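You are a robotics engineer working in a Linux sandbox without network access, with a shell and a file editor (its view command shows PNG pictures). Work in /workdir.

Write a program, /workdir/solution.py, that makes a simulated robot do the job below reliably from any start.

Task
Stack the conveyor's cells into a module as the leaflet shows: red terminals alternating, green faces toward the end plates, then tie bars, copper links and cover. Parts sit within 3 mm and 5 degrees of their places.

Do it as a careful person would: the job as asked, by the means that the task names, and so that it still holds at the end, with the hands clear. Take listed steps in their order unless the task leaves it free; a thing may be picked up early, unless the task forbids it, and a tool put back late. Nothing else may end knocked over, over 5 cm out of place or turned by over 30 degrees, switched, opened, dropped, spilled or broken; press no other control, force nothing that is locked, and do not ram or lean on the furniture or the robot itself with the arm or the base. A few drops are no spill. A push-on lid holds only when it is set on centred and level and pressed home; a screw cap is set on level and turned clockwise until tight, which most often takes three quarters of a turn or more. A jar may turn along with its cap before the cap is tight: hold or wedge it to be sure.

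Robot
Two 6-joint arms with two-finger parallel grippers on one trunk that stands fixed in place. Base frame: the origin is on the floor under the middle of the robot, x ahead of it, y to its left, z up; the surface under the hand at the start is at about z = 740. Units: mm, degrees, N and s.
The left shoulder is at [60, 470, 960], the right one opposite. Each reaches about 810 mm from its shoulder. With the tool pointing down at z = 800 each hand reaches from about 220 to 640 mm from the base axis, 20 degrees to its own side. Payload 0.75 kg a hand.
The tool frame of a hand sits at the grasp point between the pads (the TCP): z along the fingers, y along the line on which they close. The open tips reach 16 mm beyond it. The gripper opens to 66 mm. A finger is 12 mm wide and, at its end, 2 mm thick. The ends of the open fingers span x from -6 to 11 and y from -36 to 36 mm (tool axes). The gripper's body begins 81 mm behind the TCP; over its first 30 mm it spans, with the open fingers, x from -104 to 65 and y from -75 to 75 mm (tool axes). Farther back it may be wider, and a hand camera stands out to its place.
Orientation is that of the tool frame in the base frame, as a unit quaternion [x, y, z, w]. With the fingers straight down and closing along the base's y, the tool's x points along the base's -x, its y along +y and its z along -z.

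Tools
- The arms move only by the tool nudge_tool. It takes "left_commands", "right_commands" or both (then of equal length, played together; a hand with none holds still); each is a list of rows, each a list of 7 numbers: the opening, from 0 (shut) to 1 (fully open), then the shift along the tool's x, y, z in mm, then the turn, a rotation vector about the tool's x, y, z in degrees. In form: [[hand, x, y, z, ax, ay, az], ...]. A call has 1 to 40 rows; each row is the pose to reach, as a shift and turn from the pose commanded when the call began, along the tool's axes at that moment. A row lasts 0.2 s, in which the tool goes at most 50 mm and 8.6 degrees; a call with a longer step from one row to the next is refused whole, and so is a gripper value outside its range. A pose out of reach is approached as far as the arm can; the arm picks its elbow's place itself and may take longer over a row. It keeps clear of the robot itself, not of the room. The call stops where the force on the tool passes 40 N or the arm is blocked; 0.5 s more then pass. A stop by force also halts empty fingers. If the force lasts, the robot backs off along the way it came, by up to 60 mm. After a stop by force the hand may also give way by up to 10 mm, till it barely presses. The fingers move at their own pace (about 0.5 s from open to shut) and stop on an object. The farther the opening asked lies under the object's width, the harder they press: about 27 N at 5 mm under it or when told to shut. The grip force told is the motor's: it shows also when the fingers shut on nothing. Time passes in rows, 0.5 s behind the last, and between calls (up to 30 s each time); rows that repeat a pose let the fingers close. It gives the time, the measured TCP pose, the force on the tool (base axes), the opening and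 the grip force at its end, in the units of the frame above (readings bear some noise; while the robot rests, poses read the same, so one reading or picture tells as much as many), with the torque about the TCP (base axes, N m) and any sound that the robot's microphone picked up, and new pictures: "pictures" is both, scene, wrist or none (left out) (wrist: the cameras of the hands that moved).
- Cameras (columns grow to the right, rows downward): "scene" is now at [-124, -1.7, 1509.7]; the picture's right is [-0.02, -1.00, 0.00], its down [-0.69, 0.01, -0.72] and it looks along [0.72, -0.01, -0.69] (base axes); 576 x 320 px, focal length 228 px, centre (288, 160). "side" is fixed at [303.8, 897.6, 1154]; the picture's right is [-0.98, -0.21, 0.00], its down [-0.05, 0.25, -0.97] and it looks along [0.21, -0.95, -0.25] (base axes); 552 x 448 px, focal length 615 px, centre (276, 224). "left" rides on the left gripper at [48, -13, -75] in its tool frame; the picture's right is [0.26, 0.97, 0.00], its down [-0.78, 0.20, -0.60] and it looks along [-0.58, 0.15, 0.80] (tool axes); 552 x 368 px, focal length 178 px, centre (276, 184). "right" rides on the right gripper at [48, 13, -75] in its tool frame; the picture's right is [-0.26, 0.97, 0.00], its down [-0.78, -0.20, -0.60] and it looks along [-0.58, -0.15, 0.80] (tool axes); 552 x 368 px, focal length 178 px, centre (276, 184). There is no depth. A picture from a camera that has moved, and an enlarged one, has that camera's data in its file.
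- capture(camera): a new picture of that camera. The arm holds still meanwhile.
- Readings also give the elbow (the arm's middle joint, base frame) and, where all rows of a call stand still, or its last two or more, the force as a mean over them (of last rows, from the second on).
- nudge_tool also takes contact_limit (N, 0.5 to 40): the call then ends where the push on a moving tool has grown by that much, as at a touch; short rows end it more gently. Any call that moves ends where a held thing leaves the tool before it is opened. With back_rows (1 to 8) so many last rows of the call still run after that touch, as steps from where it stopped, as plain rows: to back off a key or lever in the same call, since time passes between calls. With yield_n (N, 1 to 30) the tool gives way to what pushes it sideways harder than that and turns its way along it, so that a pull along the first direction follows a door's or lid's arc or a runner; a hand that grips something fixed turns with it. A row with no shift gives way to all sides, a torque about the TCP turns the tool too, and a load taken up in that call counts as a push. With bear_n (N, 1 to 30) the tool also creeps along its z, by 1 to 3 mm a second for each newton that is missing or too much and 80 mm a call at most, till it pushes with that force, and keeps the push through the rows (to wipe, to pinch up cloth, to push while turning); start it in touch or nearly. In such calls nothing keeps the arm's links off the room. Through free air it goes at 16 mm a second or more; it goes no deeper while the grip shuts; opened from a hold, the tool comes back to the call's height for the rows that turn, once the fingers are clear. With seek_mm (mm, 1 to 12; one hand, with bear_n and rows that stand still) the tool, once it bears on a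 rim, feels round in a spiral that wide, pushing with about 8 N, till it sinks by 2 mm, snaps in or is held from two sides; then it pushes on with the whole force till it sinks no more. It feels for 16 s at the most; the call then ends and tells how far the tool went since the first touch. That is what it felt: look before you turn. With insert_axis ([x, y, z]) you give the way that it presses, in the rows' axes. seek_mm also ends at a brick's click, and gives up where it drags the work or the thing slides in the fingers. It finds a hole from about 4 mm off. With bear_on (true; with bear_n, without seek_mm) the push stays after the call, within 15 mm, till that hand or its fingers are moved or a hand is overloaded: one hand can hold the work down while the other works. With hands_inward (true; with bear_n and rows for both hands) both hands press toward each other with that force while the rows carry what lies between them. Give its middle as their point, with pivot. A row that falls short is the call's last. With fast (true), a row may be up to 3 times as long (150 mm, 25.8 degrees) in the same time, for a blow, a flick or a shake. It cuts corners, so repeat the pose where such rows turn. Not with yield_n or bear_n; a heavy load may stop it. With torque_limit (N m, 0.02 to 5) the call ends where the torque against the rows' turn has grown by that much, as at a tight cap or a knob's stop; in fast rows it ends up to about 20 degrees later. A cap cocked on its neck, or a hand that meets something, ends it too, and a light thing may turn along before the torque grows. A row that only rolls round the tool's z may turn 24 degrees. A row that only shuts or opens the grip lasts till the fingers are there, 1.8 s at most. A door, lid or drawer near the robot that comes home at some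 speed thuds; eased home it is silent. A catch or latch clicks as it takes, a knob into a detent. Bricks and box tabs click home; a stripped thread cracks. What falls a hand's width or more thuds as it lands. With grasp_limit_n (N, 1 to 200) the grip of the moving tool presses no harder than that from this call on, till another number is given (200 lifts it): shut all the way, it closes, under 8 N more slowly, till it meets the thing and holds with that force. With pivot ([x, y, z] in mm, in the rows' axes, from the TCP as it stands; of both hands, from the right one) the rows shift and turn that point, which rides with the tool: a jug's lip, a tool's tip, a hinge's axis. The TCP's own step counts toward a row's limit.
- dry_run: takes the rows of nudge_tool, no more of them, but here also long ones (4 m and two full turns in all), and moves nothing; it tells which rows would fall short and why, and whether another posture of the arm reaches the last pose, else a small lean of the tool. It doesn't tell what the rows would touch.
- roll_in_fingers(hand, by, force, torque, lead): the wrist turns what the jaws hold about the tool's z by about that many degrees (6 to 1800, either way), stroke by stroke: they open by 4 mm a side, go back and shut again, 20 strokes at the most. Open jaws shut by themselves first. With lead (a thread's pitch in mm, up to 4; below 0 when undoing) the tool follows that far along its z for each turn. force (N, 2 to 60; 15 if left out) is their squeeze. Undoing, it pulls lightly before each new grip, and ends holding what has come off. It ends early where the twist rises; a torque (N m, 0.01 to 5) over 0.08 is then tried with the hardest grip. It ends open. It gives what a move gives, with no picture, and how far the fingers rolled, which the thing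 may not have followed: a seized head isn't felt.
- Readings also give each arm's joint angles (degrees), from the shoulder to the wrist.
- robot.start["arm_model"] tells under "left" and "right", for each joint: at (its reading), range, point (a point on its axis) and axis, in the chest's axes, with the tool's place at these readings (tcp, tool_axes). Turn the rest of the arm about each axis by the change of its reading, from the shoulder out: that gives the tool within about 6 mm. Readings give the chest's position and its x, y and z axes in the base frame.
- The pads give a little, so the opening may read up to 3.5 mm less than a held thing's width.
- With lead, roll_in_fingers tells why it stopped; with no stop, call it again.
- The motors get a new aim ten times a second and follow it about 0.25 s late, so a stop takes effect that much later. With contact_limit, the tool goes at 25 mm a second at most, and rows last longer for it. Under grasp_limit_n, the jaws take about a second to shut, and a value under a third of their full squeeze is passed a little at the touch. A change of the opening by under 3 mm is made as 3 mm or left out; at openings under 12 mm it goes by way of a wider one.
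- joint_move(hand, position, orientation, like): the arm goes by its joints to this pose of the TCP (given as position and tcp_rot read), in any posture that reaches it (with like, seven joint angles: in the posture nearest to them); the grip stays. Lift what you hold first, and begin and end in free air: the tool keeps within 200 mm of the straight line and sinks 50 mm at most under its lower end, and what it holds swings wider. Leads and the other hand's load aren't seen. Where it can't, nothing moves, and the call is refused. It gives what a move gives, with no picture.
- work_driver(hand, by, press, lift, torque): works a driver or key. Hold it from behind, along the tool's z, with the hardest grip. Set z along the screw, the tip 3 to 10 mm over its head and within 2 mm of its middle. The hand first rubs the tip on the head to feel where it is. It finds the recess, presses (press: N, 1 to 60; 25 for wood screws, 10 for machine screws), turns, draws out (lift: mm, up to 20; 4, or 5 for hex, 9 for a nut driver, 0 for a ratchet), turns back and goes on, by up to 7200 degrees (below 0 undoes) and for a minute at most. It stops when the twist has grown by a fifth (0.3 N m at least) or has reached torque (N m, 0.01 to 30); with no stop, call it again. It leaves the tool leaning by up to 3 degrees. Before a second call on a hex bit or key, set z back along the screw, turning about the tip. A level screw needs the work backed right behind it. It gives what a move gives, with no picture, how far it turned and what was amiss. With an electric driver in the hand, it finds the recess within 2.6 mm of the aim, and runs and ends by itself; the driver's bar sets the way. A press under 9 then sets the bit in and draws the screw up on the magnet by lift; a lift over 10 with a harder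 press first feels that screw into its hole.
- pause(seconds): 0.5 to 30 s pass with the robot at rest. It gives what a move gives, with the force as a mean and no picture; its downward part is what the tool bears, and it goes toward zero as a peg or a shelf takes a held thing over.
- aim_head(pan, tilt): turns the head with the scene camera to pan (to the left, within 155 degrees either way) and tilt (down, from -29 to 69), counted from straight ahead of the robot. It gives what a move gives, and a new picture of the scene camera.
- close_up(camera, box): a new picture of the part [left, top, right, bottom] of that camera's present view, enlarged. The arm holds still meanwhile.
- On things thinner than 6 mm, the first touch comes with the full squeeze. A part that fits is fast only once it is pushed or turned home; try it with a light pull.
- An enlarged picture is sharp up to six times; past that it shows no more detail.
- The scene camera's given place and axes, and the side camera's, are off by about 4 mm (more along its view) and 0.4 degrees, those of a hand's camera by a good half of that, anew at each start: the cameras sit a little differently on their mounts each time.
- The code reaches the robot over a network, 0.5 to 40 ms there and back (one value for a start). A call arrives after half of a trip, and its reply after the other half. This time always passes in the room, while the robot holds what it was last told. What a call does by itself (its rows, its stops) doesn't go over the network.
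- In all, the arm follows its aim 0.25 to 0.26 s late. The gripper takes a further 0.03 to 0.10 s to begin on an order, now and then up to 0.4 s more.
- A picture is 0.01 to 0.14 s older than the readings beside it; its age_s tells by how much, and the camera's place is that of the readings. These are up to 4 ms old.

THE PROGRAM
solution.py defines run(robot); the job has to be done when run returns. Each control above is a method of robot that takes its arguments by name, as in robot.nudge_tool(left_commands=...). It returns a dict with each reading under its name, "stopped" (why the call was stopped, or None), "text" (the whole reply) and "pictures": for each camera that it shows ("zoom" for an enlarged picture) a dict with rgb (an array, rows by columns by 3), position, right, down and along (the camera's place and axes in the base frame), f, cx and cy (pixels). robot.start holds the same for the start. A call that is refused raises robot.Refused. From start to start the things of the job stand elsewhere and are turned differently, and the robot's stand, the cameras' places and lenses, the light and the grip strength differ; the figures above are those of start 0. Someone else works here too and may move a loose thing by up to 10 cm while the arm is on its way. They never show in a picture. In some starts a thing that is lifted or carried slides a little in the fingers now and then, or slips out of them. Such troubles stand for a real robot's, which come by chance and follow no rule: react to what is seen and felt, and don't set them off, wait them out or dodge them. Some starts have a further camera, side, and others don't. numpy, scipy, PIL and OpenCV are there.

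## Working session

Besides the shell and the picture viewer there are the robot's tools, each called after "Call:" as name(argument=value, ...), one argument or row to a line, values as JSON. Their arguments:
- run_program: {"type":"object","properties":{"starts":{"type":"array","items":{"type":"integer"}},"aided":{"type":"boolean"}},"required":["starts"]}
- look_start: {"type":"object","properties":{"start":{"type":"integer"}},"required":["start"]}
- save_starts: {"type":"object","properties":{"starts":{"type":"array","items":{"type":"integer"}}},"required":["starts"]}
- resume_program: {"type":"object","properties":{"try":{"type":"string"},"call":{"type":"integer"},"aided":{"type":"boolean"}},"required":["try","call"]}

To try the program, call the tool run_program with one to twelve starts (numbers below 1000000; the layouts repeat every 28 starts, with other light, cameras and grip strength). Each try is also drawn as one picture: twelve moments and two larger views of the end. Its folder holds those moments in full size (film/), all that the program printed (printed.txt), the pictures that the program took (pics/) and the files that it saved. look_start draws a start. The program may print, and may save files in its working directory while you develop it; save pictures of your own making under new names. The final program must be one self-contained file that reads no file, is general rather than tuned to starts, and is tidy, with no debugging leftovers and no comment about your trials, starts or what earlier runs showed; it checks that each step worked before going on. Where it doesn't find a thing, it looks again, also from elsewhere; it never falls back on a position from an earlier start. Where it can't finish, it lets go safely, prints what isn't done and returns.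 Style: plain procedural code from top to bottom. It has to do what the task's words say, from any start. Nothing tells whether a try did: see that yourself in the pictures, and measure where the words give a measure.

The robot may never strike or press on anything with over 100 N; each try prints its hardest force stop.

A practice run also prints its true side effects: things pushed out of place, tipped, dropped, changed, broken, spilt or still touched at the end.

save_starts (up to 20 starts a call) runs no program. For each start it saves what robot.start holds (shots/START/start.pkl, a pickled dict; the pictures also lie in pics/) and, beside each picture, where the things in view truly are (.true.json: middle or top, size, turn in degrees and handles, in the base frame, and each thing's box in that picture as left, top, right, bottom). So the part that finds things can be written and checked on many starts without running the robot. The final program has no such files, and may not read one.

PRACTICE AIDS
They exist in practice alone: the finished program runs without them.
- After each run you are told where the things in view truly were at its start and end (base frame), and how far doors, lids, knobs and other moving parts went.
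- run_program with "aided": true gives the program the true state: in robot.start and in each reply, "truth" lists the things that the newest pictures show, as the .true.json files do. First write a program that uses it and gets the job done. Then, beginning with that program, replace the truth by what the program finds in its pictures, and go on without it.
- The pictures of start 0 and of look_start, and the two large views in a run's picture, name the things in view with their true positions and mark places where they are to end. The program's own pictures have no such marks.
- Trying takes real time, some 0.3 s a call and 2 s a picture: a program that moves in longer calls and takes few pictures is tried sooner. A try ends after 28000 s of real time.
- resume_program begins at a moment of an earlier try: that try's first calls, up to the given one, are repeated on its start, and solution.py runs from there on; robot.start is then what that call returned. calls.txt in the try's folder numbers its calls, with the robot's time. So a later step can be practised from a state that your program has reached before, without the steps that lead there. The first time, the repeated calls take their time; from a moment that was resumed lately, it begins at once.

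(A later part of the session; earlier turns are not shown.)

```bash
cd /workdir && cat arm.py see.py
```

```text
from vis import *
SIDE = {'left': -1, 'right': 1}
LINKS = np.array([(0, 0, 0), (60, 0, 300), (0, 0, 300), (0, 0, 0), (0, 0, 0), (0, 0, 200)], float)
DOWN = turn(180 * Y)

def shoulder(hand):
    return np.array([60, -470 * SIDE[hand], 960.0])

def chain(hand, q):
    """Tool poses at the joint angles q."""
    T = pose(shoulder(hand))
    for axis, angle, link in zip((SIDE[hand] * Z, Y, Y, SIDE[hand] * Z, Y, SIDE[hand] * Z), np.transpose(q), LINKS):
        T = T @ pose(rotation=turn(np.multiply.outer(angle, axis))) @ pose(link)
    return T

def joints(hand, T):
    """Joint angles for tool poses, with the elbow up."""
    x, y, z = (T[..., :3, 3] - 200 * T[..., :3, 2] - shoulder(hand)).T
    upper, slant = np.hypot(60, 300), np.arctan2(60, 300)
    bend = np.arccos(np.clip((x * x + y * y + z * z - upper ** 2 - 300 ** 2) / (600 * upper), -1, 1))
    swing = np.arctan2(y, x)
    lift = np.arctan2(np.hypot(x, y), z) - np.arctan2(300 * np.sin(bend), upper + 300 * np.cos(bend))
    N = turn(np.multiply.outer(-np.degrees(lift + bend), Y)) @ turn(np.multiply.outer(-np.degrees(swing), Z)) @ T[..., :3, :3]
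    wrist = np.arctan2(N[..., 1, 2], N[..., 0, 2]), np.arccos(np.clip(N[..., 2, 2], -1, 1)), np.arctan2(N[..., 2, 1], -N[..., 2, 0])
    return np.degrees([swing, lift - slant, bend + slant, *wrist]).T * [SIDE[hand], 1, 1, SIDE[hand], 1, SIDE[hand]]

def finger(side, gap):
    """Corners of a finger's cross-sections in the tool frame, from the tip up."""
    return np.array([[(u * width, side * (gap / 2 + y), 16 - up) for u in (-1, 1) for y in (inner, outer)]
                     for up, width, inner, outer in ((0, 6.4, 0, 2.4), (30, 17, 2, 16.5), (52, 25, 4, 24.5), (68, 30, 5, 27), (78, 21, 6, 27))])

def finger_points(gap):
    """Points on both fingers, densest at the tips."""
    points = []
    for side in (-1, 1):
        corners = finger(side, gap).reshape(5, 12)
        for up in (0, 3, 6, 10, 14, 19, 24, 30, 37, 44, 52, 60, 68, 78):
            a, b, c, d = np.reshape([np.interp(up, (0, 30, 52, 68, 78), column) for column in corners.T], (4, 3))
            points += [np.linspace(a, c, 4 + up // 15), np.linspace(b, d, 4 + up // 15), [(a + b) / 2, (c + d) / 2]]
    return np.vstack(points)

def shell(boxes, spacing):
    """Points on the faces of boxes."""
    points = []
    for lo, hi in np.array(boxes, float):
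        grid = np.array(list(product(*(np.linspace(a, b, int((b - a) / spacing) + 2) for a, b in zip(lo, hi)))))
        points.append(grid[((grid == lo) | (grid == hi)).any(1)])
    return np.vstack(points)

HAND_BOXES = np.array([((-22, -75, -100), (22, 75, -72)), ((22, -30, -95), (65, 30, -70)), ((-120, -24, -135), (-45, 24, -89)),
                       ((-45, -35, -170), (35, 35, -100)), ((-45, -45, -245), (45, 45, -170))], float)
HAND_POINTS = shell(HAND_BOXES, 20)
from models import *

def colour_maps(pic):
    """How well each pixel shows each of COLOURS, with the table taken as white."""
    if 'maps' not in pic:
        some = pic['smooth'][::4, ::4].reshape(-1, 3)
        some = some[(np.ptp(some, axis=1) < 0.3 * some.max(1)) & (some.max(1) > 60)]
        white = np.median(some[some.sum(1) >= np.median(some.sum(1))], 0) if len(some) > 50 else np.full(3, 180.0)
        r, g, b = np.moveaxis(pic['smooth'] / white, 2, 0)
        top = np.maximum.reduce([r, g, b]) + 0.05

        def above(value, level, soft=0.1):
            return np.clip((value - level) / soft + 0.5, 0, 1)
        warm, pale = (g - b) / top, 1 - above((top - 0.05 - np.minimum.reduce([r, g, b])) / top, 0.3)
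        pic['maps'] = np.stack([above((r - g) / top, 0.3) * (1 - above(warm, 0.12)),
                                above((r - b) / top, 0.24) * above(warm, 0.06, 0.06) * above((r - g) / top, 0.08),
                                above((g - r) / top, 0.3) * above(b / g.clip(0.1), 0.75) * above(warm, -0.03),
                                1 - above(top, 0.36, 0.12), above(top, 0.33) * (1 - above(top, 0.72, 0.2)) * pale,
                                above(warm, 0.08) * above(r / g.clip(0.1), 0.65)], 2)
        if 'mask' in pic:
            pic['maps'][pic['mask']] = 0
    return pic['maps']

def colour_at(pics, points, colour):
    """The strength of a colour at points in space, by the picture that shows it best."""
    best = 0
    for pic in pics:
        maps, uv = colour_maps(pic), np.rint(project(pic, points)).astype(int)
        inside = ((uv >= 0) & (uv < maps.shape[1::-1])).all(-1)
        best = np.maximum(best, inside * maps[uv[..., 1] * inside, uv[..., 0] * inside, colour])
    return best

def doubt(pic, T):
    """Covariance of where a thing at T appears, from that of the camera's pose."""
    A = lever(T[:3, 3] - pic['pose'][:3, 3])
    return A @ pic['doubt'] @ A.T

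def candidates(pics, kind, level, area, count, others):
    """Upright poses on a level, within an area (lowest and highest corner), at which the kind's marks show best."""
    anchor, seeds = kind.marks[0, :3], []
    for pic in pics:
        rows, columns = np.nonzero(colour_maps(pic)[..., int(kind.marks[0, 3])] > 0.5)
        pixels = np.c_[columns, rows]
        seeds.append(on_level(pic, pixels[rays(pic, pixels)[:, 2] < -0.2], level + anchor[2]))
    seeds = np.vstack(seeds)
    seeds = seeds[((seeds[:, :2] > area[0]) & (seeds[:, :2] < area[1])).all(1)]
    seeds = seeds[np.unique(np.rint(seeds[:, :2] / 4) @ [1, 1000], return_index=True)[1]]
    seeds = seeds[~hidden(pics[0]['pose'][:3, 3], seeds, [(T, boxes + [[-2], [2]]) for T, boxes in others])]
    found = []
    for yaw in kind.yaws:
        R = turn(yaw * Z)
        score = colour_at(pics, seeds[:, None] + (kind.marks[:, :3] - anchor) @ R.T, kind.marks[:, 3].astype(int)) @ kind.marks[:, 4]
        found.append(np.c_[score, seeds - R @ anchor, np.full(len(seeds), yaw)][score > 0.35])
    found, best = np.vstack(found), []
    while len(found) and len(best) < count:
        top = found[found[:, 0].argmax()]
        best.append((top[0], pose(top[1:4], turn(top[4] * Z))))
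        found = found[(np.linalg.norm(found[:, 1:3] - top[1:3], axis=1) > 14) | (np.abs(np.sin(np.radians(found[:, 4] - top[4]))) > 0.4)]
    return best

def solids(things):
    return [(thing.pose, thing.kind.boxes) for thing in things]

def apart_from(things, *left_out):
    return [thing for thing in things if not any(thing is other for other in left_out)]

def same(kind, A, B):
    """Whether two poses of a kind overlap too much to be two things."""
    return (np.abs(apply(inv(A), B[:3, 3])[:2]) < np.maximum(kind.edges[:, :2].max(0) * [1.2, 1.5], 14)).all()

def detect(pics, kind, level, area, count, known=()):
    """Up to `count` new things of a kind that the pictures show, the surest first."""
    results, others = [], solids(known)
    for score, guess in candidates(pics, kind, level, area, 2 * count + 4, others):
        if any(thing.kind is kind and same(kind, thing.pose, guess) for thing in known):
            continue
        T, share, information = fit(pics, kind, guess, doubt(pics[0], guess) + spread((4, 4, 0.5), 0.1, 1.5 * (kind.yaws[1] - kind.yaws[0]) ** 0.7), others)
        if share > kind.share:
            results.append(SimpleNamespace(kind=kind, pose=T, merit=score * share, fixed=False, green=None))
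    things = []
    for thing in sorted(results, key=lambda thing: -thing.merit):
        if thing.merit > 0.25 and not any(same(kind, other.pose, thing.pose) for other in things):
            things.append(thing)
    return things[:count]
```

```bash
cd /workdir && cat move.py
```

```text
from arm import *
from see import *
PLAY = np.array([0.17, 0.8, 0.5, 0.2, 0.27, 0.2])
JITTER = np.array([0.1, 0.13, 0.2, 0.13, 0.2, 0.13])
GIVE = np.array([0, 0.0095, 0.01, 0.02, 0.02, 0])
SUBSETS = np.array(list(product((0, 1), repeat=6)))[1:]
MOUNT = {'left': pose((47.7, -12.6, -74.7), turn((-31.14, -23.95, 72.45))), 'right': pose((47.7, 12.6, -74.8), turn((-25.68, -33.35, 100.83)))}
ERRORS = np.r_[1, 0.7, 0.7, 2.5, 2, 2.5, 2.5, 2.5, 2.5, 0.25, 0.25, 0.25, 6, 6, 5]

def new_arm(name, picture):
    """`error` holds the offsets of the six joints, of the camera's mount and of the shoulder;
    `offset` is what the last picture of the module added to them."""
    return SimpleNamespace(name=name, error=np.zeros(15), spread=np.diag(ERRORS ** 2), offset=pose(), opening=1.0, aim=None,
                           held=None, grip=None, parked=False, bias=np.array([0, -1.2, -0.25, 0, -0.15, 0]),
                           lens={'f': picture['f'], 'centre': picture['centre']})

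def note(job, reply):
    for arm in job.arms:
        arm.q = joints(arm.name, pose(reply[arm.name + '_position'], Rotation.from_quat(reply[arm.name + '_tcp_rot']).as_matrix()))
        arm.gap = reply[arm.name + '_finger_gap']
        if arm.held:
            arm.held.pose = tool(arm) @ arm.grip
    job.reply = reply

def tool(arm, q=None, error=None):
    """Where the tool truly is."""
    q, error = arm.q if q is None else q, arm.error if error is None else error
    return arm.offset @ pose(error[12:]) @ chain(arm.name, q + error[:6])

def camera(arm, q=None, error=None):
    error = arm.error if error is None else error
    return tool(arm, q, error) @ moved(MOUNT[arm.name], error[6:12])

def reading_for(arm, T):
    return joints(arm.name, pose(-arm.error[12:]) @ inv(arm.offset) @ T) - arm.error[:6]

def slopes(arm):
    """The tool's step for a degree of each joint."""
    T, *others = tool(arm, arm.q + np.vstack([np.zeros(6), 0.01 * np.eye(6)]))
    return np.array([difference(other, T) / 0.01 for other in others]).T

def strain(arm, T):
    """Below 0 where the arm reaches a tool pose with room to spare; else by about how many degrees it fails."""
    q = reading_for(arm, T).T
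    return np.max([34 - q[2], q[2] - 148, *(np.abs(q[[0, 3, 5]]) - 167), q[1] - 65, 14 - q[4], q[4] - 120], 0)

def centres(arm, path):
    """The commands under which the joints rest at the readings of a path, midway in their friction."""
    weight = arm.held.kind.weight if arm.held else 0
    rise = [chain(arm.name, path + e)[..., 2, 3] - chain(arm.name, path)[..., 2, 3] for e in np.eye(6)]
    return path + arm.bias + weight * GIVE * np.transpose(rise)

def jump(job, arm, q):
    """Goes to the readings q by the joints; this also fixes the pose that the arm is told."""
    T = chain(arm.name, centres(arm, q))
    note(job, job.robot.joint_move(hand=arm.name, position=T[:3, 3].tolist(), orientation=Rotation.from_matrix(T[:3, :3]).as_quat().tolist(),
                                   like=np.insert(q, 2, 0).tolist()))
    arm.aim = T

def send(job, arm, commands):
    """Plays joint commands as rows, adding rows where a step is too long. Tells whether they ran to their end."""
    aims = [arm.aim]
    for T in chain(arm.name, np.array(commands)):
        step = difference(T, aims[-1])
        parts = int(max(np.linalg.norm(step[:3]) / 49, np.linalg.norm(step[3:]) / 8.4)) + 1
        aims += [moved(aims[-1], step * (k + 1) / parts) for k in range(parts)]
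    for first in range(1, len(aims), 40):
        steps = [inv(arm.aim) @ T for T in aims[first:first + 40]]
        rows = [np.r_[arm.opening, step[:3, 3], rotvec(step[:3, :3])].tolist() for step in steps]
        note(job, job.robot.nudge_tool(**{arm.name + '_commands': rows}))
        arm.aim = aims[first + len(rows) - 1]
        if job.reply['stopped']:
            print('STOP', tool(arm)[:3, 3], arm.q, arm.gap)  #dbg
            arm.aim = chain(arm.name, arm.q)
            return False
    return True

def within_reach(arm, T):
    """The pose, leaned about what the hand holds as far as it takes to reach it."""
    pivot = apply(T @ arm.grip, arm.held.kind.boxes[0].mean(0)) if arm.held else T[:3, 3]
    axis = unit(np.cross(pivot - shoulder(arm.name), Z))
    poses = pose(pivot, turn(np.outer(np.arange(0, 45, 0.5), axis))) @ pose(-pivot) @ T
    return poses[np.maximum(strain(arm, poses), 2).argmin()]

def straight(arm, A, B):
    """Readings along the straight way between two poses."""
    step = difference(B, A)
    return reading_for(arm, np.array([within_reach(arm, moved(A, s * step)) for s in np.linspace(0, 1, int(np.linalg.norm(step[:3]) / 15) + 2)]))

def paced(arm, path, speed):
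    """Readings along a path, one for each row, slow at both ends."""
    T = chain(arm.name, path)
    turns = np.linalg.norm(rotvec(T[1:, :3, :3] @ T[:-1, :3, :3].transpose(0, 2, 1)), axis=1)
    rows = np.r_[0, np.cumsum(np.maximum(np.linalg.norm(np.diff(T[:, :3, 3], axis=0), axis=1) / (0.2 * speed), turns / 7.5))]
    count = int(rows[-1] + min(rows[-1], 2) + 0.98)
    pace = np.minimum(np.minimum(np.arange(count), np.arange(count)[::-1]) + 1, 3)
    return np.transpose([np.interp(np.cumsum(pace) / max(pace.sum(), 1) * rows[-1], rows, column) for column in path.T])

def follow(job, arm, legs, speed, learn=True):
    """Moves along paths of readings, leading each joint by its sag and friction, and lets the joints come to rest."""
    path, before = np.vstack([paced(arm, leg, speed) for leg in legs] + [legs[-1][-1]]), arm.q
    commands, way, anchor, rest = [], np.zeros(6), arm.q, centres(arm, path)
    for q, centre in zip(path, rest):
        going = np.abs(q - anchor) > 0.12
        way, anchor = np.where(going, np.sign(q - anchor), way), np.where(going, q, anchor)
        commands.append(centre + way * PLAY)
    arm.parked = False
    done = send(job, arm, commands + [commands[-1], rest[-1]])
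    LOG.append(('glide', arm.name, before, path[-1], commands[-1], way, arm.q, arm.held and arm.held.kind.name, arm.bias.copy(), job.reply[arm.name + '_force'], learn and done))  #dbg
    if done and learn:
        arm.bias += 0.4 * np.clip(path[-1] - arm.q, -1, 1) * (np.abs(path[-1] - before) > 0.6)
    return done

def glide(job, arm, *goals, speed=80, learn=True):
    return follow(job, arm, [straight(arm, A, B) for A, B in zip((tool(arm), *goals), goals)], speed, learn)

def hunt(job, arm, T, point, tolerance, tries=10):
    """Brings the tool to T in small steps of few joints, till the miss at `point` is within tolerance along each axis.
    A miss in height is counted along the way on which the shoulder alone would lower the point."""
    stuck, A = np.zeros(6), lever(point - T[:3, 3])
    drop = A @ slopes(arm)[:, 1]
    A[:2] -= np.outer(drop[:2] / drop[2], A[2])
    A /= np.array(tolerance)[:, None]
    for attempt in range(tries + 1):
        miss, J = A @ difference(T, tool(arm)), A @ slopes(arm)
        if miss @ miss < 1.5 + 0.2 * attempt or attempt == tries:
            print('  hunt', attempt, miss * tolerance)  #dbg
            return True
        steps = np.linalg.pinv(J * SUBSETS[:, None]) @ miss * SUBSETS
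        step = steps[(((steps @ J.T - miss) ** 2).sum(1) + SUBSETS @ ((J * JITTER) ** 2).sum(0) + 0.1 * (steps ** 2).sum(1)).argmin()]
        before, rest = arm.q, centres(arm, arm.q + step)
        command = rest + np.sign(step) * (PLAY + stuck * JITTER)
        if not send(job, arm, [command, command, rest]):
            return False
        LOG.append(('hunt', arm.name, before, before + step, command, np.sign(step), arm.q, arm.held and arm.held.kind.name, arm.bias.copy(), job.reply[arm.name + '_force'], True))  #dbg
        stuck = np.where(step != 0, (stuck + 0.5) * (np.abs(arm.q - before) < 0.3 * np.abs(step)), stuck)
        arm.bias += 0.25 * np.clip(before + step - arm.q, -0.6, 0.6)

def set_gap(job, arm, gap):
    arm.opening = gap / 66
    note(job, job.robot.nudge_tool(**{arm.name + '_commands': [[arm.opening, 0, 0, 0, 0, 0, 0]]}))

def close_up(job, name, view, points, margin):
    """An enlarged picture of the part of a camera's view that holds the points."""
    uv = project(view, points)
    lo, hi = np.maximum(uv.min(0) - margin, 0), np.minimum(uv.max(0) + margin, 2 * view['centre'])
    if (hi - lo < 20).any():
        lo, hi = np.zeros(2), 2 * view['centre']
    return as_picture(job.robot.close_up(camera=name, box=np.r_[lo, hi].round().tolist())['pictures']['zoom'])

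def wrist_picture(job, arm, points, margin=20):
    """A picture of the points by the hand's camera, with the fingers masked."""
    eye = camera(arm)
    pic = close_up(job, arm.name, {**arm.lens, 'pose': eye}, points, margin)
    slope = np.array([difference(camera(arm, error=arm.error + 0.1 * e), eye) / 0.1 for e in np.eye(15)]).T
    pic.update(pose=eye, doubt=slope @ arm.spread @ slope.T + spread(1, 0.3))
    mask = np.zeros(pic['rgb'].shape[:2], np.uint8)
    for side in (-1, 1):
        uv = project(pic, apply(tool(arm), finger(side, arm.gap))).clip(-9000, 9000).astype(np.int32)
        for lower, upper in zip(uv, uv[1:]):
            cv2.fillConvexPoly(mask, cv2.convexHull(np.vstack([lower, upper])), 1)
    pic['mask'] = cv2.distanceTransform(1 - mask, cv2.DIST_L2, 3) < 0.025 * pic['f']
    keep(arm.name, pic, q=arm.q, gap=arm.gap, tool=tool(arm), error=arm.error, held=arm.held and (arm.held.kind.name, arm.grip), things=[(t.kind.name, t.pose) for t in job.things])  #dbg
    return pic

def scene_pictures(job, middles, width):
    """Enlarged pictures by the scene camera, each about `width` mm wide at one of the points."""
    pics, (right, down) = [], job.scene['pose'][:3, :2].T
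    for middle in middles:
        pic = close_up(job, 'scene', job.scene, middle + width * np.outer((-1, 1), 0.5 * right + 0.2 * down), 0)
        pic.update(pose=job.scene['pose'], doubt=job.scene['doubt'])
        keep('scene', pic, things=[(t.kind.name, t.pose) for t in job.things])  #dbg
        pics.append(pic)
    return pics

def group(things, origin):
    """Several things as one model about `origin`."""
    edges = np.vstack([placed(thing.kind.edges, inv(origin) @ thing.pose) for thing in things])
    return SimpleNamespace(edges=edges, boxes=np.vstack([np.sort(apply(inv(origin) @ thing.pose, thing.kind.boxes), 1) for thing in things]))

def best_fit(pics, model, guess, cov, others=(), rounds=5):
    """Fits from several starts until two agree on the best pose."""
    results, draws = [], np.random.default_rng(1).normal(size=(rounds, 6)) @ np.linalg.cholesky(cov).T
    for k in range(rounds):
        results.append(fit(pics, model, moved(guess, 0.8 * draws[k] * (k > 0)), cov, others))
        results.sort(key=lambda result: -result[1])
        if k and results[1][1] > max(0.5, results[0][1] - 0.02):
            break
    return results[0]

def upright(T, level):
    return pose(np.r_[T[:2, 3], level], turn(np.degrees(np.arctan2(T[1, 0], T[0, 0])) * Z))

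def outline(thing):
    return apply(thing.pose, thing.kind.edges[::5, :3])
```

```bash
cd /workdir && cat plan.py hand.py
```

```text
from move import *
CORNER, GRID, MARGINS = np.array([0, -1100]), (1000, 1900), (1, 6, 18)

def grasps(width, room, low, across=0, leans=45, rolls=(0,), yaws=(0,), seats=True):
    """Ways to grip a part with the fingertips down to `low`. The tool comes to `reach` in the part's frame;
    if that is askew, the part turns in line with the pads as they shut, which gives `hold`."""
    found = []
    for flip, lean, roll, yaw in product((0, 180), np.arange(-leans, leans + 1, 7.5), rolls, yaws):
        R = turn(across * Z) @ turn(lean * Y) @ turn(flip * Z) @ DOWN
        touch = Z * (low + 6.4 * abs(R[2, 0]) - 4 * R[2, 2])
        hold = pose(touch - R @ (0, 0, 12), R)
        reach = pose(touch, turn(yaw * Z) @ turn(across * Z) @ turn(roll * X) @ turn(-across * Z)) @ pose(-touch) @ hold
        slant = np.degrees(np.arccos(-(R @ MOUNT['left'][:3, 2])[2]))
        found.append(SimpleNamespace(reach=reach, hold=hold, width=width, gap=width + room + abs(yaw) / 3, seats=seats, straight=roll == yaw == 0,
                                     cost=(lean / 30) ** 2 + (roll / 5) ** 2 + (yaw / 8) ** 2 + (slant / 50) ** 4))
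    return found

ROLLS, YAWS = (0, -5, 5, -10, 10), (0, -10, 10, -20, 20, -30, 30)
CELL.weight, CELL.grasps = 7.3, grasps(26.5, 18, 76, rolls=ROLLS, yaws=YAWS[:5])
PLATE.weight, PLATE.grasps = 3, grasps(8, 20, 100, yaws=YAWS) + grasps(22.6, 11, 109, 90, 52.5, yaws=YAWS[:5], seats=False)
BAR.weight, BAR.grasps = 1, grasps(16, 12, 1.5, yaws=YAWS[:5])
LINK.weight, LINK.grasps = 0.1, grasps(20, 12, 1.2, yaws=YAWS[:3])
COVER.weight, COVER.grasps = 1.5, grasps(18.4, 20, 27, rolls=ROLLS, yaws=YAWS)

def relief(job, things):
    """Height maps of the things and the furniture, one for each of MARGINS by which they are widened."""
    blocks = [(T, box) for T, boxes in solids(things) + job.furniture for box in boxes]
    blocks = [apply(T, list(product(*box.T))) for T, box in blocks]
    height = np.full(GRID, TABLE, np.float32)
    for corners in sorted(blocks, key=lambda corners: corners[:, 2].max()):
        cv2.fillConvexPoly(height, cv2.convexHull(np.rint(corners[:, :2] - CORNER)[:, ::-1].astype(np.int32)), corners[:, 2].max())
    return [cv2.dilate(height, np.ones((2 * margin + 1,) * 2)) for margin in MARGINS]

def headroom(height, poses, points):
    """For each pose, how far the points in its frame stay above a height map."""
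    room = np.zeros(len(poses))
    for k in range(0, len(poses), 500):
        x, y, z = (poses[k:k + 500, :3] @ np.c_[points, np.ones(len(points))].T).transpose(1, 0, 2)
        room[k:k + 500] = (z - height[np.clip(x - CORNER[0] + 0.5, 0, GRID[0] - 1).astype(int), np.clip(y - CORNER[1] + 0.5, 0, GRID[1] - 1).astype(int)]).min(1)
    return room

def backed(T, distance):
    """Tool poses drawn back, midway between straight up and along the fingers."""
    return pose(distance * unit(Z - T[..., :3, 2])) @ T

def trouble(arm, poses, gaps, ground):
    """How awkward tool poses are for want of reach and room; infinite where they are impossible. Fingers without a gap go unchecked."""
    worst = np.maximum(strain(arm, poses), strain(arm, lifted(poses, 25)))
    cost = np.where(worst < 0, (np.clip(worst + 14, 0, 14) / 11) ** 2, np.inf)
    for gap in set(gaps):
        checks = [(HAND_POINTS, 1, 5, np.inf), (HAND_POINTS, 2, 15, 1)] + [(finger_points(gap), 0, 0.3, np.inf), (finger_points(gap), 1, 0.3, 1)] * int(gap > 0)
        for points, margin, needed, price in checks:
            index = np.flatnonzero((cost < np.inf) & (gaps == gap))
            room = headroom(ground[margin], poses[index], points)
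            if price == np.inf:
                room = np.minimum(room, headroom(ground[margin], backed(poses[index], 35), points))
            cost[index[room < needed]] += price
    return cost

def spots(job, thing, ground):
    """Free places where a thing can be set down for a new grip."""
    lo, hi = job.table
    poses = np.array([job.base.pose @ pose((x, y, 0), turn(yaw * Z)) for x in np.arange(lo[0], hi[0], 20) for y in np.arange(lo[1], hi[1], 40)
                      for yaw in range(0, 360, 45)])
    ends = thing.kind.edges[:, :2].max(0) + 4
    foot = shell([((*-ends, 0), (*ends, 0))], 16)
    local = (inv(job.base.pose) @ poses)[:, :2] @ np.c_[foot, np.ones(len(foot))].T
    on_table, on_floor = ((local.min(2) > lo) & (local.max(2) < hi)).all(1), (np.abs(local - [[0], [15]]).max(2) < (74, 155)).all(1)
    poses = np.concatenate([poses[on_table], lifted(poses[on_floor], FLOOR)])
    poses = poses[headroom(ground[2], poses, foot) > -1]
    if thing.kind is CELL:
        poses = np.concatenate([poses, job.lanes[headroom(ground[1], job.lanes, foot) > -30]])
    return poses[np.linalg.norm(poses[:, :2, 3] - thing.pose[:2, 3], axis=1) > 30]

def plan(job, thing, seats, extra=(), direct=True):
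    """The cheapest way of a thing to one of the seats, by up to two stops where it is gripped anew. `extra` things stand in the way.
    Gives its cost and its first leg: the arm, the grasp, where the thing goes, and whether that is its seat."""
    ways, ground = thing.kind.grasps, relief(job, apart_from(job.things, thing) + list(extra))
    holds = [way for way in ways if way.straight]
    hold_of = [[np.array_equal(way.hold, hold.hold) for hold in holds].index(True) for way in ways]
    frames, gaps, prices = (np.array([getattr(hold, name) for hold in holds]) for name in ('hold', 'gap', 'cost'))

    def troubles(places, gaps):
        return np.array([trouble(arm, (places[:, None] @ frames).reshape(-1, 4, 4), np.tile(gaps, len(places)), ground).reshape(len(places), -1) for arm in job.arms])
    picks = np.array([trouble(arm, thing.pose @ np.array([way.reach for way in ways]), np.array([way.gap for way in ways]), ground) for arm in job.arms])
    picks += 4 + np.array([way.cost for way in ways])
    seating = 1.5 * troubles(seats, np.array([(hold.width + 4) * (thing.kind is not CELL) for hold in holds])) + np.where([hold.seats for hold in holds], prices, np.inf)
    places, onward = seats, seating if direct else seating + np.inf
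    if (picks + onward.min(1)[:, hold_of]).min() > 9 and len(stops := spots(job, thing, ground)):
        there, rest = troubles(stops, gaps), seating
        for _ in range(2):
            rest = there + (there + 4 + prices + np.minimum(seating.min(1), rest.min(1))[:, None]).min((0, 2))[:, None]
        places, onward = np.concatenate([seats, stops]), np.concatenate([onward, rest], 1)
    total = picks + onward.min(1)[:, hold_of]
    hand, way = np.unravel_index(total.argmin(), total.shape)
    place = onward[hand, :, hold_of[way]].argmin()
    return SimpleNamespace(cost=total.min(), arm=job.arms[hand], grasp=ways[way], goal=places[place], last=place < len(seats))

def travel(job, arm, T):
    """Takes the hand and what it holds up, over everything and down to T."""
    ground = relief(job, apart_from(job.things, arm.held))
    points = np.vstack([HAND_POINTS, finger_points(arm.gap)[::2]] + ([apply(arm.grip, shell(arm.held.kind.boxes, 20))] if arm.held else []))
    ends, routes = (tool(arm), within_reach(arm, T)), []
    for level in min(end[2, 3] for end in ends) + np.arange(0, 330, 20):
        up, down = (straight(arm, end, lifted(end, max(level - end[2, 3], 0))) for end in ends)
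        over = np.linspace(up[-1], down[-1], int(np.abs(up[-1] - down[-1]).max() / 1.5) + 2)
        routes.append((headroom(ground[2], tool(arm, over), points).min(), [up, over, down[::-1]]))
        if routes[-1][0] > 22:
            break
    room, legs = max(routes, key=lambda route: route[0])
    print('  travel', arm.name, len(routes), round(room))  #dbg
    return follow(job, arm, legs, 200)

def park_pose(arm):
    return pose((200, -740 * SIDE[arm.name], 1080), DOWN)

def park(job, arm):
    if not arm.parked:
        arm.offset = pose()
        arm.parked = travel(job, arm, park_pose(arm))
from plan import *

def sight(job, arm, thing):
    """Measures a loose thing by the hand's camera. Tells whether it was found."""
    pic = wrist_picture(job, arm, outline(thing), 35)
    T, share, _ = best_fit([pic], thing.kind, thing.pose, doubt(pic, thing.pose) + spread((3, 3, 1), 0.3, 3), solids(apart_from(job.things, thing)))
    print('  sight', round(share, 2), difference(T, thing.pose))  #dbg
    if share > thing.kind.share:
        thing.pose = upright(T, T[2, 3])
    return share > thing.kind.share

def sight_held(job, arm, pic, cov):
    """Measures how the held thing lies in the fingers. Tells whether it was found."""
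    thing = arm.held
    T, share, information = best_fit([pic], thing.kind, thing.pose, cov, solids(apart_from(job.things, thing)))
    print('  held', round(share, 2), difference(inv(tool(arm)) @ T, arm.grip), np.sqrt(np.diag(np.linalg.inv(information + np.linalg.inv(cov)))), arm.gap, job.reply[arm.name + '_force'])  #dbg
    if share > 0.8 * thing.kind.share:
        thing.pose, arm.grip = T, inv(tool(arm)) @ T
    return share > 0.8 * thing.kind.share

def play_in_grip(arm, shift, swing):
    """Covariance of a held thing's pose: it may slide along the pads and swing about their axis."""
    T = tool(arm)
    A = lever(arm.held.pose[:3, 3] - apply(T, (0, 0, 12))) @ np.kron(np.eye(2), T[:3, :3])
    return A @ np.diag(np.array([shift, 0.7, shift, 0.3 * swing + 0.5, swing, 0.3 * swing + 0.5]) ** 2) @ A.T

def sight_module(job, arm, mates, points):
    """Finds the module by the hand's camera, which corrects the arm's place, and then each of the mates in it."""
    pic, fixed = wrist_picture(job, arm, points, 25), [thing for thing in job.things if thing.fixed]
    origin = job.base.pose
    T, share, information = best_fit([pic], group(fixed, origin), origin, doubt(pic, origin), solids(apart_from(job.things, *fixed)))
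    print('  module', round(share, 2), difference(T, origin), np.sqrt(np.diag(np.linalg.inv(information + np.linalg.inv(doubt(pic, origin))))))  #dbg
    if share > 0.4:
        pic['pose'], arm.offset = origin @ inv(T) @ pic['pose'], origin @ inv(T) @ arm.offset
        note(job, job.reply)
    for mate in mates:
        T, share, _ = fit([pic], mate.kind, mate.pose, spread((0.5, 0.5, 0.2), 0.3), solids(apart_from(job.things, mate)))
        print('  mate', round(share, 2), difference(T, mate.pose))  #dbg
        if share > 0.4:
            mate.pose = T
    return pic

def take(job, arm, thing, grasp):
    """Grips a thing and lifts it a little. Tells whether it is held."""
    arm.opening, expected = grasp.gap / 66, thing.pose
    travel(job, arm, backed(thing.pose @ grasp.reach, 50))
    if not sight(job, arm, thing):
        return False
    goal = thing.pose @ grasp.reach
    glide(job, arm, backed(goal, 25), backed(goal, 4))
    hunt(job, arm, backed(goal, 4), apply(goal, (0, 0, 12)), (1.5, 1.5, 3, 1.5, 1.5, 1.5))
    hunt(job, arm, goal, apply(goal, (0, 0, 12)), (1.5, 1.5, 0.8, 1.5, 1.5, 1.5))
    set_gap(job, arm, 0)
    print('  gap', arm.gap, job.reply[arm.name + '_finger_force'])  #dbg
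    arm.held, arm.grip = thing, inv(grasp.hold)
    glide(job, arm, lifted(tool(arm), 30), speed=60)
    return sight_held(job, arm, wrist_picture(job, arm, outline(thing)), play_in_grip(arm, 2, 3))

def sink(job, arm, depth):
    """Lowers the tool by the shoulder alone, which keeps it best in line. Tells how far it came."""
    height, step = tool(arm)[2, 3], np.eye(6)[1] * depth / -slopes(arm)[2, 1]
    path = centres(arm, arm.q + np.outer((0.3, 0.6, 1, 1, 1), step))
    send(job, arm, path + np.outer((1, 1, 1, 1, 0), np.sign(step) * PLAY))
    print('  sink', depth, round(height - tool(arm)[2, 3], 1))  #dbg
    return height - tool(arm)[2, 3]

def let_go(job, arm, gap, way):
    arm.held = None
    set_gap(job, arm, gap)
    glide(job, arm, pose(way) @ tool(arm), backed(pose(way) @ tool(arm), 30), speed=50, learn=False)

def set_down(job, arm, grasp, goal):
    thing = arm.held
    travel(job, arm, lifted(goal, 25) @ inv(arm.grip))
    sight_held(job, arm, wrist_picture(job, arm, outline(thing)), play_in_grip(arm, 2, 3))
    glide(job, arm, lifted(goal, 4) @ inv(arm.grip))
    hunt(job, arm, lifted(goal, 3) @ inv(arm.grip), goal[:3, 3], (4, 4, 2, 1, 1, 3))
    sink(job, arm, thing.pose[2, 3] - goal[2, 3] + 3)
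    thing.pose = upright(thing.pose, goal[2, 3])
    let_go(job, arm, grasp.gap, 20 * Z)

def seat_pose(slot, seat):
    """Where a part belongs, following the pins, studs or lugs of its mates as they were last seen."""
    if not slot.mates:
        return seat
    a, b = np.array([apply(mate.pose @ inv(mate.seat), point) for mate, point in zip(slot.mates, slot.points)])
    swing = np.cross(unit(slot.points[1] - slot.points[0]), unit(b - a))[2]
    return moved(seat, np.r_[((a + b) / 2 - np.mean(slot.points, 0))[:2], 0, 0, 0, np.degrees(swing)])

def insert(job, arm, grasp, slot, seat):
    thing, axes = arm.held, job.base.pose[:3, :3]
    side = axes[:, 1] * (4 if thing.kind is CELL else 0)
    edge = seat[:3, 3] + 13.25 * axes[:, 1]
    tilt = pose(edge, turn(-8.5 * axes[:, 0])) @ pose(-edge) if thing.kind is CELL else pose()

    def goal(rise, shift=0):
        return pose(rise * Z + shift) @ tilt @ seat_pose(slot, seat) @ inv(arm.grip)

    def look():
        pic = sight_module(job, arm, slot.mates, np.vstack([outline(thing), apply(seat, thing.kind.edges[::5, :3])]))
        return sight_held(job, arm, pic, play_in_grip(arm, 1.5, 2))
    travel(job, arm, goal(slot.entry + 14, slot.aside * axes[:, 1]))
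    look()
    glide(job, arm, goal(slot.entry + 14, side), goal(slot.entry + 4, side))
    for _ in range(2):
        hunt(job, arm, goal(slot.entry + 2, side), seat[:3, 3] + slot.entry * Z, slot.tolerance)
        look()
    hunt(job, arm, goal(slot.entry + 2, side), seat[:3, 3] + slot.entry * Z, slot.tolerance)
    sink(job, arm, 6)
    print('  entered', difference(tool(arm), goal(0)))  #dbg
    glide(job, arm, goal(2.5), speed=40, learn=False)
    if thing.kind is CELL:
        hunt(job, arm, goal(2.5), seat[:3, 3], (1, 0.4, 1.5, 1, 1, 0.5))
    sink(job, arm, (tool(arm) - goal(0))[2, 3] + 2.5)
    look()
    print('  down', difference(thing.pose, tilt @ seat_pose(slot, seat)))  #dbg
    thing.pose = thing.seat = seat
    let_go(job, arm, grasp.width + 4.5, 20 * Z)
    pic = sight_module(job, arm, slot.mates, outline(thing))
    T, share, _ = best_fit([pic], thing.kind, seat, spread(1.5, 1), solids(apart_from(job.things, thing)))
    print('  RESULT', thing.kind.name, round(share, 2), difference(T, seat))  #dbg
    thing.pose, thing.fixed = T, True
    arm.offset = pose()
```

```bash
cd /workdir && cat job.py harness.py build.py offline.py exp_c.py
```

```text
from hand import *
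VIEWS = [(0, 0, 0, 220), (60, 25, 0, 200), (120, 10, 20, 200), (60, 0, -20, 180), (0, 35, 0, 260), (-60, 10, 20, 200), (-120, 20, -20, 200), (-60, 0, 0, 260)]

def calibrate(job, arm, things, origin):
    """Finds the arm's errors from pictures of things whose places are known."""
    model, sights = group(things, origin), []
    corners = apply(origin, model.edges[::10, :3])
    middle = np.r_[corners[:, :2].mean(0), np.median(corners[:, 2])]
    out = unit((middle - shoulder(arm.name)) * [1, 1, 0])

    def misses(error):
        return np.concatenate([error / ERRORS] + [root @ difference(seen, camera(arm, q, error)) for q, seen, root in sights])
    for yaw, lean, roll, height in VIEWS:
        R = turn(lean * np.cross(out, Z) + roll * out) @ turn((yaw + np.degrees(np.arctan2(out[1], out[0]))) * Z) @ DOWN
        ray = R @ (-0.3, 0, 1)
        T = pose(middle + ray * (max(middle[2] + height, TABLE + 260) - middle[2]) / ray[2] - R @ MOUNT[arm.name][:3, 3], R)
        T[2, 3] = max(T[2, 3], TABLE + 205)
        poses = pose(np.outer(np.arange(0, 200, 8), -out)) @ T
        if strain(arm, poses).min() > -4:
            continue
        travel(job, arm, poses[(strain(arm, poses) < -4).argmax()])
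        pic = wrist_picture(job, arm, corners, 30)
        fitted, share, information = best_fit([pic], model, origin, doubt(pic, origin), solids(apart_from(job.things, *things)))
        print(' ', arm.name, round(share, 2), difference(fitted, origin).round(1))  #dbg
        if share > 0.5:
            A = lever(origin[:3, 3] - pic['pose'][:3, 3])
            cov = np.linalg.inv(A.T @ information @ A + 1e-4 * np.eye(6)) + spread(0.3, 0.1)
            sights.append((arm.q, origin @ inv(fitted) @ pic['pose'], np.linalg.cholesky(np.linalg.inv(cov)).T))
            result = least_squares(misses, arm.error, loss='soft_l1', f_scale=2)
            arm.error, arm.spread = result.x, np.linalg.inv(result.jac.T @ result.jac)
    print(arm.error.round(2), misses(arm.error)[15:].std())  #dbg
    park(job, arm)
    return len(sights)

def survey(job):
    for arm in job.arms:
        note(job, job.robot.nudge_tool(**{arm.name + '_commands': [[1, 0, 0, -rise, 0, 0, 0] for rise in (20, 45, 60)]}))
        jump(job, arm, reading_for(arm, park_pose(arm)))
        arm.parked = True
    job.scene = {**as_picture(job.robot.aim_head(pan=-14, tilt=48)['pictures']['scene']), 'doubt': spread(5, 0.4)}
    base = detect([job.scene], BASE, TABLE, ((150, -800), (900, 600)), 1)[0]
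    pics = scene_pictures(job, [base.pose[:3, 3] + (0, 15, 20)], 450)
    T = best_fit(pics, BASE, base.pose, doubt(pics[0], base.pose))[0]
    base.pose, base.fixed = upright(T, TABLE), True
    job.scene.update(pose=base.pose @ inv(T) @ job.scene['pose'], doubt=spread(1, 0.08))
    pics = scene_pictures(job, apply(base.pose, [(0, 390, 100), (50, 0, 20), (30, -400, 0)]), 850)
    job.base, job.things, middle = base, [base], base.pose[:2, 3]
    for kind, level, count in ((CELL, TABLE + 50, 8), (PLATE, TABLE, 2), (COVER, TABLE, 1), (BAR, TABLE, 2), (LINK, TABLE, 7)):
        found = detect(pics, kind, level, (middle - (260, 700), middle + (380, 700)), count, job.things)
        print(kind.name, len(found))  #dbg
        job.things += found
    cells = [thing for thing in job.things if thing.kind is CELL]
    level = np.median([cell.pose[2, 3] for cell in cells])
    for thing in job.things[1:]:
        thing.pose = upright(thing.pose, level if thing.kind is CELL else TABLE)
    for cell in cells:
        cell.green = colour_at(pics, apply(cell.pose, list(product((-50, -25, 0, 25, 50), [13.3], (55, 65, 74)))), COLOURS.index('olive')).mean() > 0.4
    furnish(job, cells)

def furnish(job, cells):
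    """Marks out the conveyor, the leaflet behind the parts, and the free table top."""
    frame = job.base.pose
    belt = apply(inv(frame), np.vstack([outline(cell) for cell in cells]))
    parts = apply(inv(frame), np.vstack([outline(thing) for thing in job.things if thing.kind is not CELL]))
    back = max(parts[parts[:, 1] > -200, 0].max(), 230)
    leaflet = [((back + 10 + x, -220, 0), (back + 40 + x, 320, 1.5 * x)) for x in range(0, 200, 10)]
    job.furniture = [(frame, np.array([(belt.min(0) - (45, 32, 50), np.r_[belt.max(0)[:2] + (45, 60), belt[:, 2].min() + 20])] + leaflet))]
    job.lanes = np.array([cell.pose @ pose(rotation=turn(yaw * Z)) for cell in cells for yaw in (0, 180)])
    xs = np.arange(-112, -300, -3)
    uv = np.rint(project(job.scene, apply(frame, list(product(xs, range(-300, 101, 20), [0]))))).astype(int).clip(0, 2 * job.scene['centre'].astype(int))
    shade = np.median(job.scene['smooth'][uv[:, 1], uv[:, 0]].sum(1).reshape(len(xs), -1), 1)
    job.table = np.array([(xs[(shade < 0.7 * shade[:8].max()).argmax()] + 15, parts[:, 1].min()), (back, parts[:, 1].max())])
    print('table', job.table.round().tolist(), 'green', [cell.green for cell in cells])  #dbg

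def slots(job):
    """The module's places in the leaflet's order."""
    def slot(kind, place, yaw, entry, tolerance, aside=0, mates=(), half=0, green=None):
        seat = job.base.pose @ pose(place, turn(yaw * Z))
        seats = np.array([seat] if kind is CELL else [seat, seat @ pose(rotation=turn(180 * Z))])
        return SimpleNamespace(kind=kind, seats=seats, entry=entry, tolerance=tolerance, aside=aside, green=green, holders=mates,
                               points=apply(seat, [(-half, 0, 15), (half, 0, 15)]))
    plates = [slot(PLATE, (0, side * PLATE_Y, FLOOR), 0, 39.3, (1, 0.4, 1.2, 0.6, 0.6, 0.3), 12 * side) for side in (-1, 1)]
    cells = [slot(CELL, (0, (k - 3.5) * PITCH, FLOOR), 0 if k % 2 else 180, 12.2, (0.4, 1.5, 1.2, 1, 0.5, 0.6), 14, green=k in (0, 7)) for k in range(8)]
    bars = [slot(BAR, (x, 0, FLOOR + 92), 90, 16, (0.4, 0.4, 1.2, 0.4, 1, 0.25), mates=(0, 9), half=PLATE_Y) for x in (26, -26)]
    links = [slot(LINK, (-56 if k % 2 else 56, (k - 3) * PITCH, FLOOR + 95.5), 90, 8.5, (0.5, 0.5, 1.2, 2, 2, 1.5), mates=(k + 1, k + 2), half=PITCH / 2)
             for k in (6, 4, 2, 0, 5, 3, 1)]
    cover = slot(COVER, (0, 0, FLOOR + 92), 90, 9.5, (0.4, 0.4, 1.2, 0.4, 0.6, 0.25), mates=(0, 9), half=PLATE_Y)
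    return [plates[0], *cells, plates[1], *bars, *links, cover]

def fill(job, slot):
    slot.mates = [job.stack[k] for k in slot.holders]
    loose = [thing for thing in job.things if thing.kind is slot.kind and not thing.fixed and thing.green == slot.green]
    loose.sort(key=lambda thing: np.linalg.norm(thing.pose[:2, 3] - job.base.pose[:2, 3] + (100, 0)))
    thing = loose[0]
    for attempt in range(4):
        leg = plan(job, thing, slot.seats)
        print('PLAN', thing.kind.name, thing.pose[:3, 3], round(leg.cost, 1), leg.arm.name, round(leg.grasp.cost, 1), leg.goal[:3, 3], leg.last)  #dbg
        if leg.cost == np.inf:
            return False
        for arm in apart_from(job.arms, leg.arm):
            park(job, arm)
        if not take(job, leg.arm, thing, leg.grasp):
            return False
        if leg.last:
            insert(job, leg.arm, leg.grasp, slot, leg.goal)
            job.stack.append(thing)
            return True
        set_down(job, leg.arm, leg.grasp, leg.goal)

def run(robot):
    job = SimpleNamespace(robot=robot, arms=[new_arm(hand, as_picture(robot.start['pictures'][hand])) for hand in SIDE], things=[], stack=[])
    mark(job, 'start')  #dbg
    note(job, robot.start)
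    survey(job)
    cells = [thing for thing in job.things if thing.kind is CELL]
    calibrate(job, job.arms[0], cells, pose(np.mean([cell.pose[:3, 3] for cell in cells], 0)))
    calibrate(job, job.arms[1], [job.base], job.base.pose)
    go_on(job)

def go_on(job):
    for slot in slots(job)[len(job.stack):LAST]:
        mark(job, 's%d' % len(job.stack))  #dbg
        if not fill(job, slot):
            break
    for arm in job.arms:
        park(job, arm)
LAST = 4
import sys, pickle, traceback, base64, zlib, io, time
np.set_printoptions(suppress=True, linewidth=200, precision=2)
KINDS = {k.name: k for k in (BASE, CELL, PLATE, BAR, LINK, COVER)}
LOG, PICS, MARKS, JOBS = [], [], {}, []
class Counted:
    def __init__(s, robot, calls): s.r, s.calls, s.Refused, s.start, s.time = robot, calls, robot.Refused, robot.start, 0
    def __getattr__(s, name):
        def call(**kw):
            s.calls += 1
            reply = getattr(s.r, name)(**kw)
            s.time = reply.get('time_s', s.time)
            extra = [l for l in reply.get('text', '').splitlines() if not l.startswith(('time_s', 'left_', 'right_', 'chest', 'head pan', 'left joints', 'right joints', 'stops so'))]
            if extra and 'time_s' in reply: print('   >>', s.calls, name, ' | '.join(extra)[:400])
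            return reply
        return call
class Pk(pickle.Pickler):
    def persistent_id(s, o):
        if isinstance(o, Counted): return 'robot'
        if isinstance(o, SimpleNamespace) and KINDS.get(getattr(o, 'name', None)) is o: return o.name
        if isinstance(o, np.ndarray) and o.ndim == 3 and o.size > 50000: return 'none'
class Unpk(pickle.Unpickler):
    def persistent_load(s, i): return ROBOT if i == 'robot' else KINDS.get(i)
def mark(job, label):
    b = io.BytesIO(); Pk(b).dump(job)
    while label in MARKS: label += "'"
    MARKS[label] = (ROBOT.calls, b.getvalue()); JOBS[:] = [job]
    print('== %s call %d t %.0f' % (label, ROBOT.calls, ROBOT.time))
def keep(tag, pic, **more):
    PICS.append(dict(tag=tag, call=ROBOT.calls, **{k: v for k, v in pic.items() if k not in ('smooth', 'maps', 'rgb', 'mask')}, **more,
                     png=cv2.imencode('.jpg', pic['rgb'], [1, 95])[1], maskpng=cv2.imencode('.png', pic['mask'].astype(np.uint8))[1] if 'mask' in pic else None))
real_run = run
def run(robot):
    global ROBOT
    ROBOT = Counted(robot, RESUME[0] if RESUME else 0)
    out, sys.stdout = sys.stdout, open('out.txt', 'w', buffering=1)
    try:
        if RESUME: go_on(Unpk(io.BytesIO(zlib.decompress(base64.b64decode(RESUME[1])))).load())
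        else: real_run(ROBOT)
    except Exception:
        traceback.print_exc(file=sys.stdout); out.write('EXC ' + traceback.format_exc().splitlines()[-1][:150] + '\n')
    finally:
        if JOBS: mark(JOBS[0], 'end')
        sys.stdout.close(); sys.stdout = out
        pickle.dump(MARKS, open('marks.pkl', 'wb')); pickle.dump((LOG, PICS), open('log.pkl', 'wb'))
"""build.py [-final] [-resume runs/NNN_startS label] files...  -> solution.py"""
import sys,re,pickle,base64,zlib
args=sys.argv[1:]; final='-final' in args; args=[a for a in args if a!='-final']; state=''
if '-resume' in args:
    i=args.index('-resume'); run,label=args[i+1:i+3]; del args[i:i+3]
    marks=pickle.load(open(run+'/marks.pkl','rb')); calls,blob=marks[label]
    state='RESUME=(%d,%r)\n'%(calls,base64.b64encode(zlib.compress(blob))); print('resume at call',calls)
out=[]
for f in args:
    lines=[l for l in open(f) if not re.match(r'from (vis|arm|models|body|see|move|plan|task|hand|job) import',l)]
    out.append(''.join(l for l in lines if not(final and '#dbg' in l)))
if not final: out.append((state or 'RESUME=None\n')+open('harness.py').read())
open('solution.py','w').write('\n'.join(out))
"""offline helpers: job from a run's mark"""
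import builtins, pickle, io, time
builtins.LOG=[]; builtins.keep=lambda *a,**k:None; builtins.mark=lambda *a:None
from job import *
from dev import load_run, overlay, save, mont
np.set_printoptions(suppress=True,linewidth=200,precision=2)
KINDS={k.name:k for k in (BASE,CELL,PLATE,BAR,LINK,COVER)}
class Unpk(pickle.Unpickler):
    def persistent_load(s,i): return KINDS.get(i)
def load_job(run,label): return Unpk(io.BytesIO(pickle.load(open(run+'/marks.pkl','rb'))[label][1])).load()
def show(run,calls,cols=3,sc=0.75,over=True,kinds=None):
    LOG,P=load_run(run); ims=[]
    for p in P:
        if p['call'] in calls:
            im=p['rgb'].copy(); th=[(KINDS[n],T) for n,T in p['things']]
            if over:
                for k,T in th:
                    if kinds is None or k.name in kinds: im=overlay(p,k,T,[(U,j.boxes) for j,U in th if U is not T],im=im)
            ims.append((im,'%s %d'%(p['tag'],p['call'])))
    save('tmp/m.png',mont([i[0] for i in ims],cols,[i[1] for i in ims],sc))
def calls(run): return [(p['tag'][0],p['call']) for p in pickle.load(open(run+'/log.pkl','rb'))[1]]
def go_on(job):
    arm=job.arms[0]; mark(job,'x')
    for a in job.arms: jump(job,a,a.q)
    thing=[t for t in job.things if t.kind is CELL]; thing.sort(key=lambda t:t.pose[0,3]-t.pose[1,3]); thing=thing[0]; home=thing.pose
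    g=[w for w in grasps(26.5,18,50) if w.straight and w.cost<.3 and strain(arm,home@w.hold)<0]; g.sort(key=lambda w:abs(reading_for(arm,home@w.hold)[5])); grasp=g[0]
    take(job,arm,thing,grasp); q0=arm.q.copy(); print(q0)
    def go(q,speed=60):
        return follow(job,arm,[np.linspace(arm.q,q,20)],speed,False)
    glide(job,arm,lifted(tool(arm),120)); go(arm.q*[0,1,1,0,1,0]+[-10,0,0,0,0,0],150); mark(job,'y')
    def Q(a,b,p): return np.array([-10,a,b,0,180-a-b-p,0.])
    def probe(j,d):
        b=arm.q.copy(); c=centres(arm,b+np.eye(6)[j]*d)+np.eye(6)[j]*np.sign(d)*PLAY
        send(job,arm,[c,c]); f=np.r_[job.reply['left_force'],np.array(job.reply['left_ft_torque'])*1000*np.pi/180]
        tau=slopes(arm).T@f*180/np.pi/1000
        LOG.append(('probe',j,d,b,arm.q,tau))
        print('P',j,d,b[[1,2,4]].round(),(arm.q-b)[[1,2,4]].round(1),tau[[1,2,4]].round(1))
        send(job,arm,[centres(arm,arm.q)])
    for a,b,ps in ((15,85,(0,30,55)),(25,75,(0,30,55)),(33,62,(-20,0,20,40,55)),(42,50,(-30,-15,0,20,45)),(50,42,(-33,-15,0,45))):
        for p in ps:
            go(Q(a,b,p),100); probe(1,4); probe(1,-4)
            if p>40: probe(2,-4); probe(4,-4); sight_held(job,arm,wrist_picture(job,arm,outline(thing)),play_in_grip(arm,2,6))
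        go(Q(max(a,arm.q[1]),b,max(ps[0]-10,180-arm.q[1]-b-122)),100); go(arm.q-[0,4,0,0,0,0],25); sight_held(job,arm,wrist_picture(job,arm,outline(thing)),play_in_grip(arm,2,6))
```

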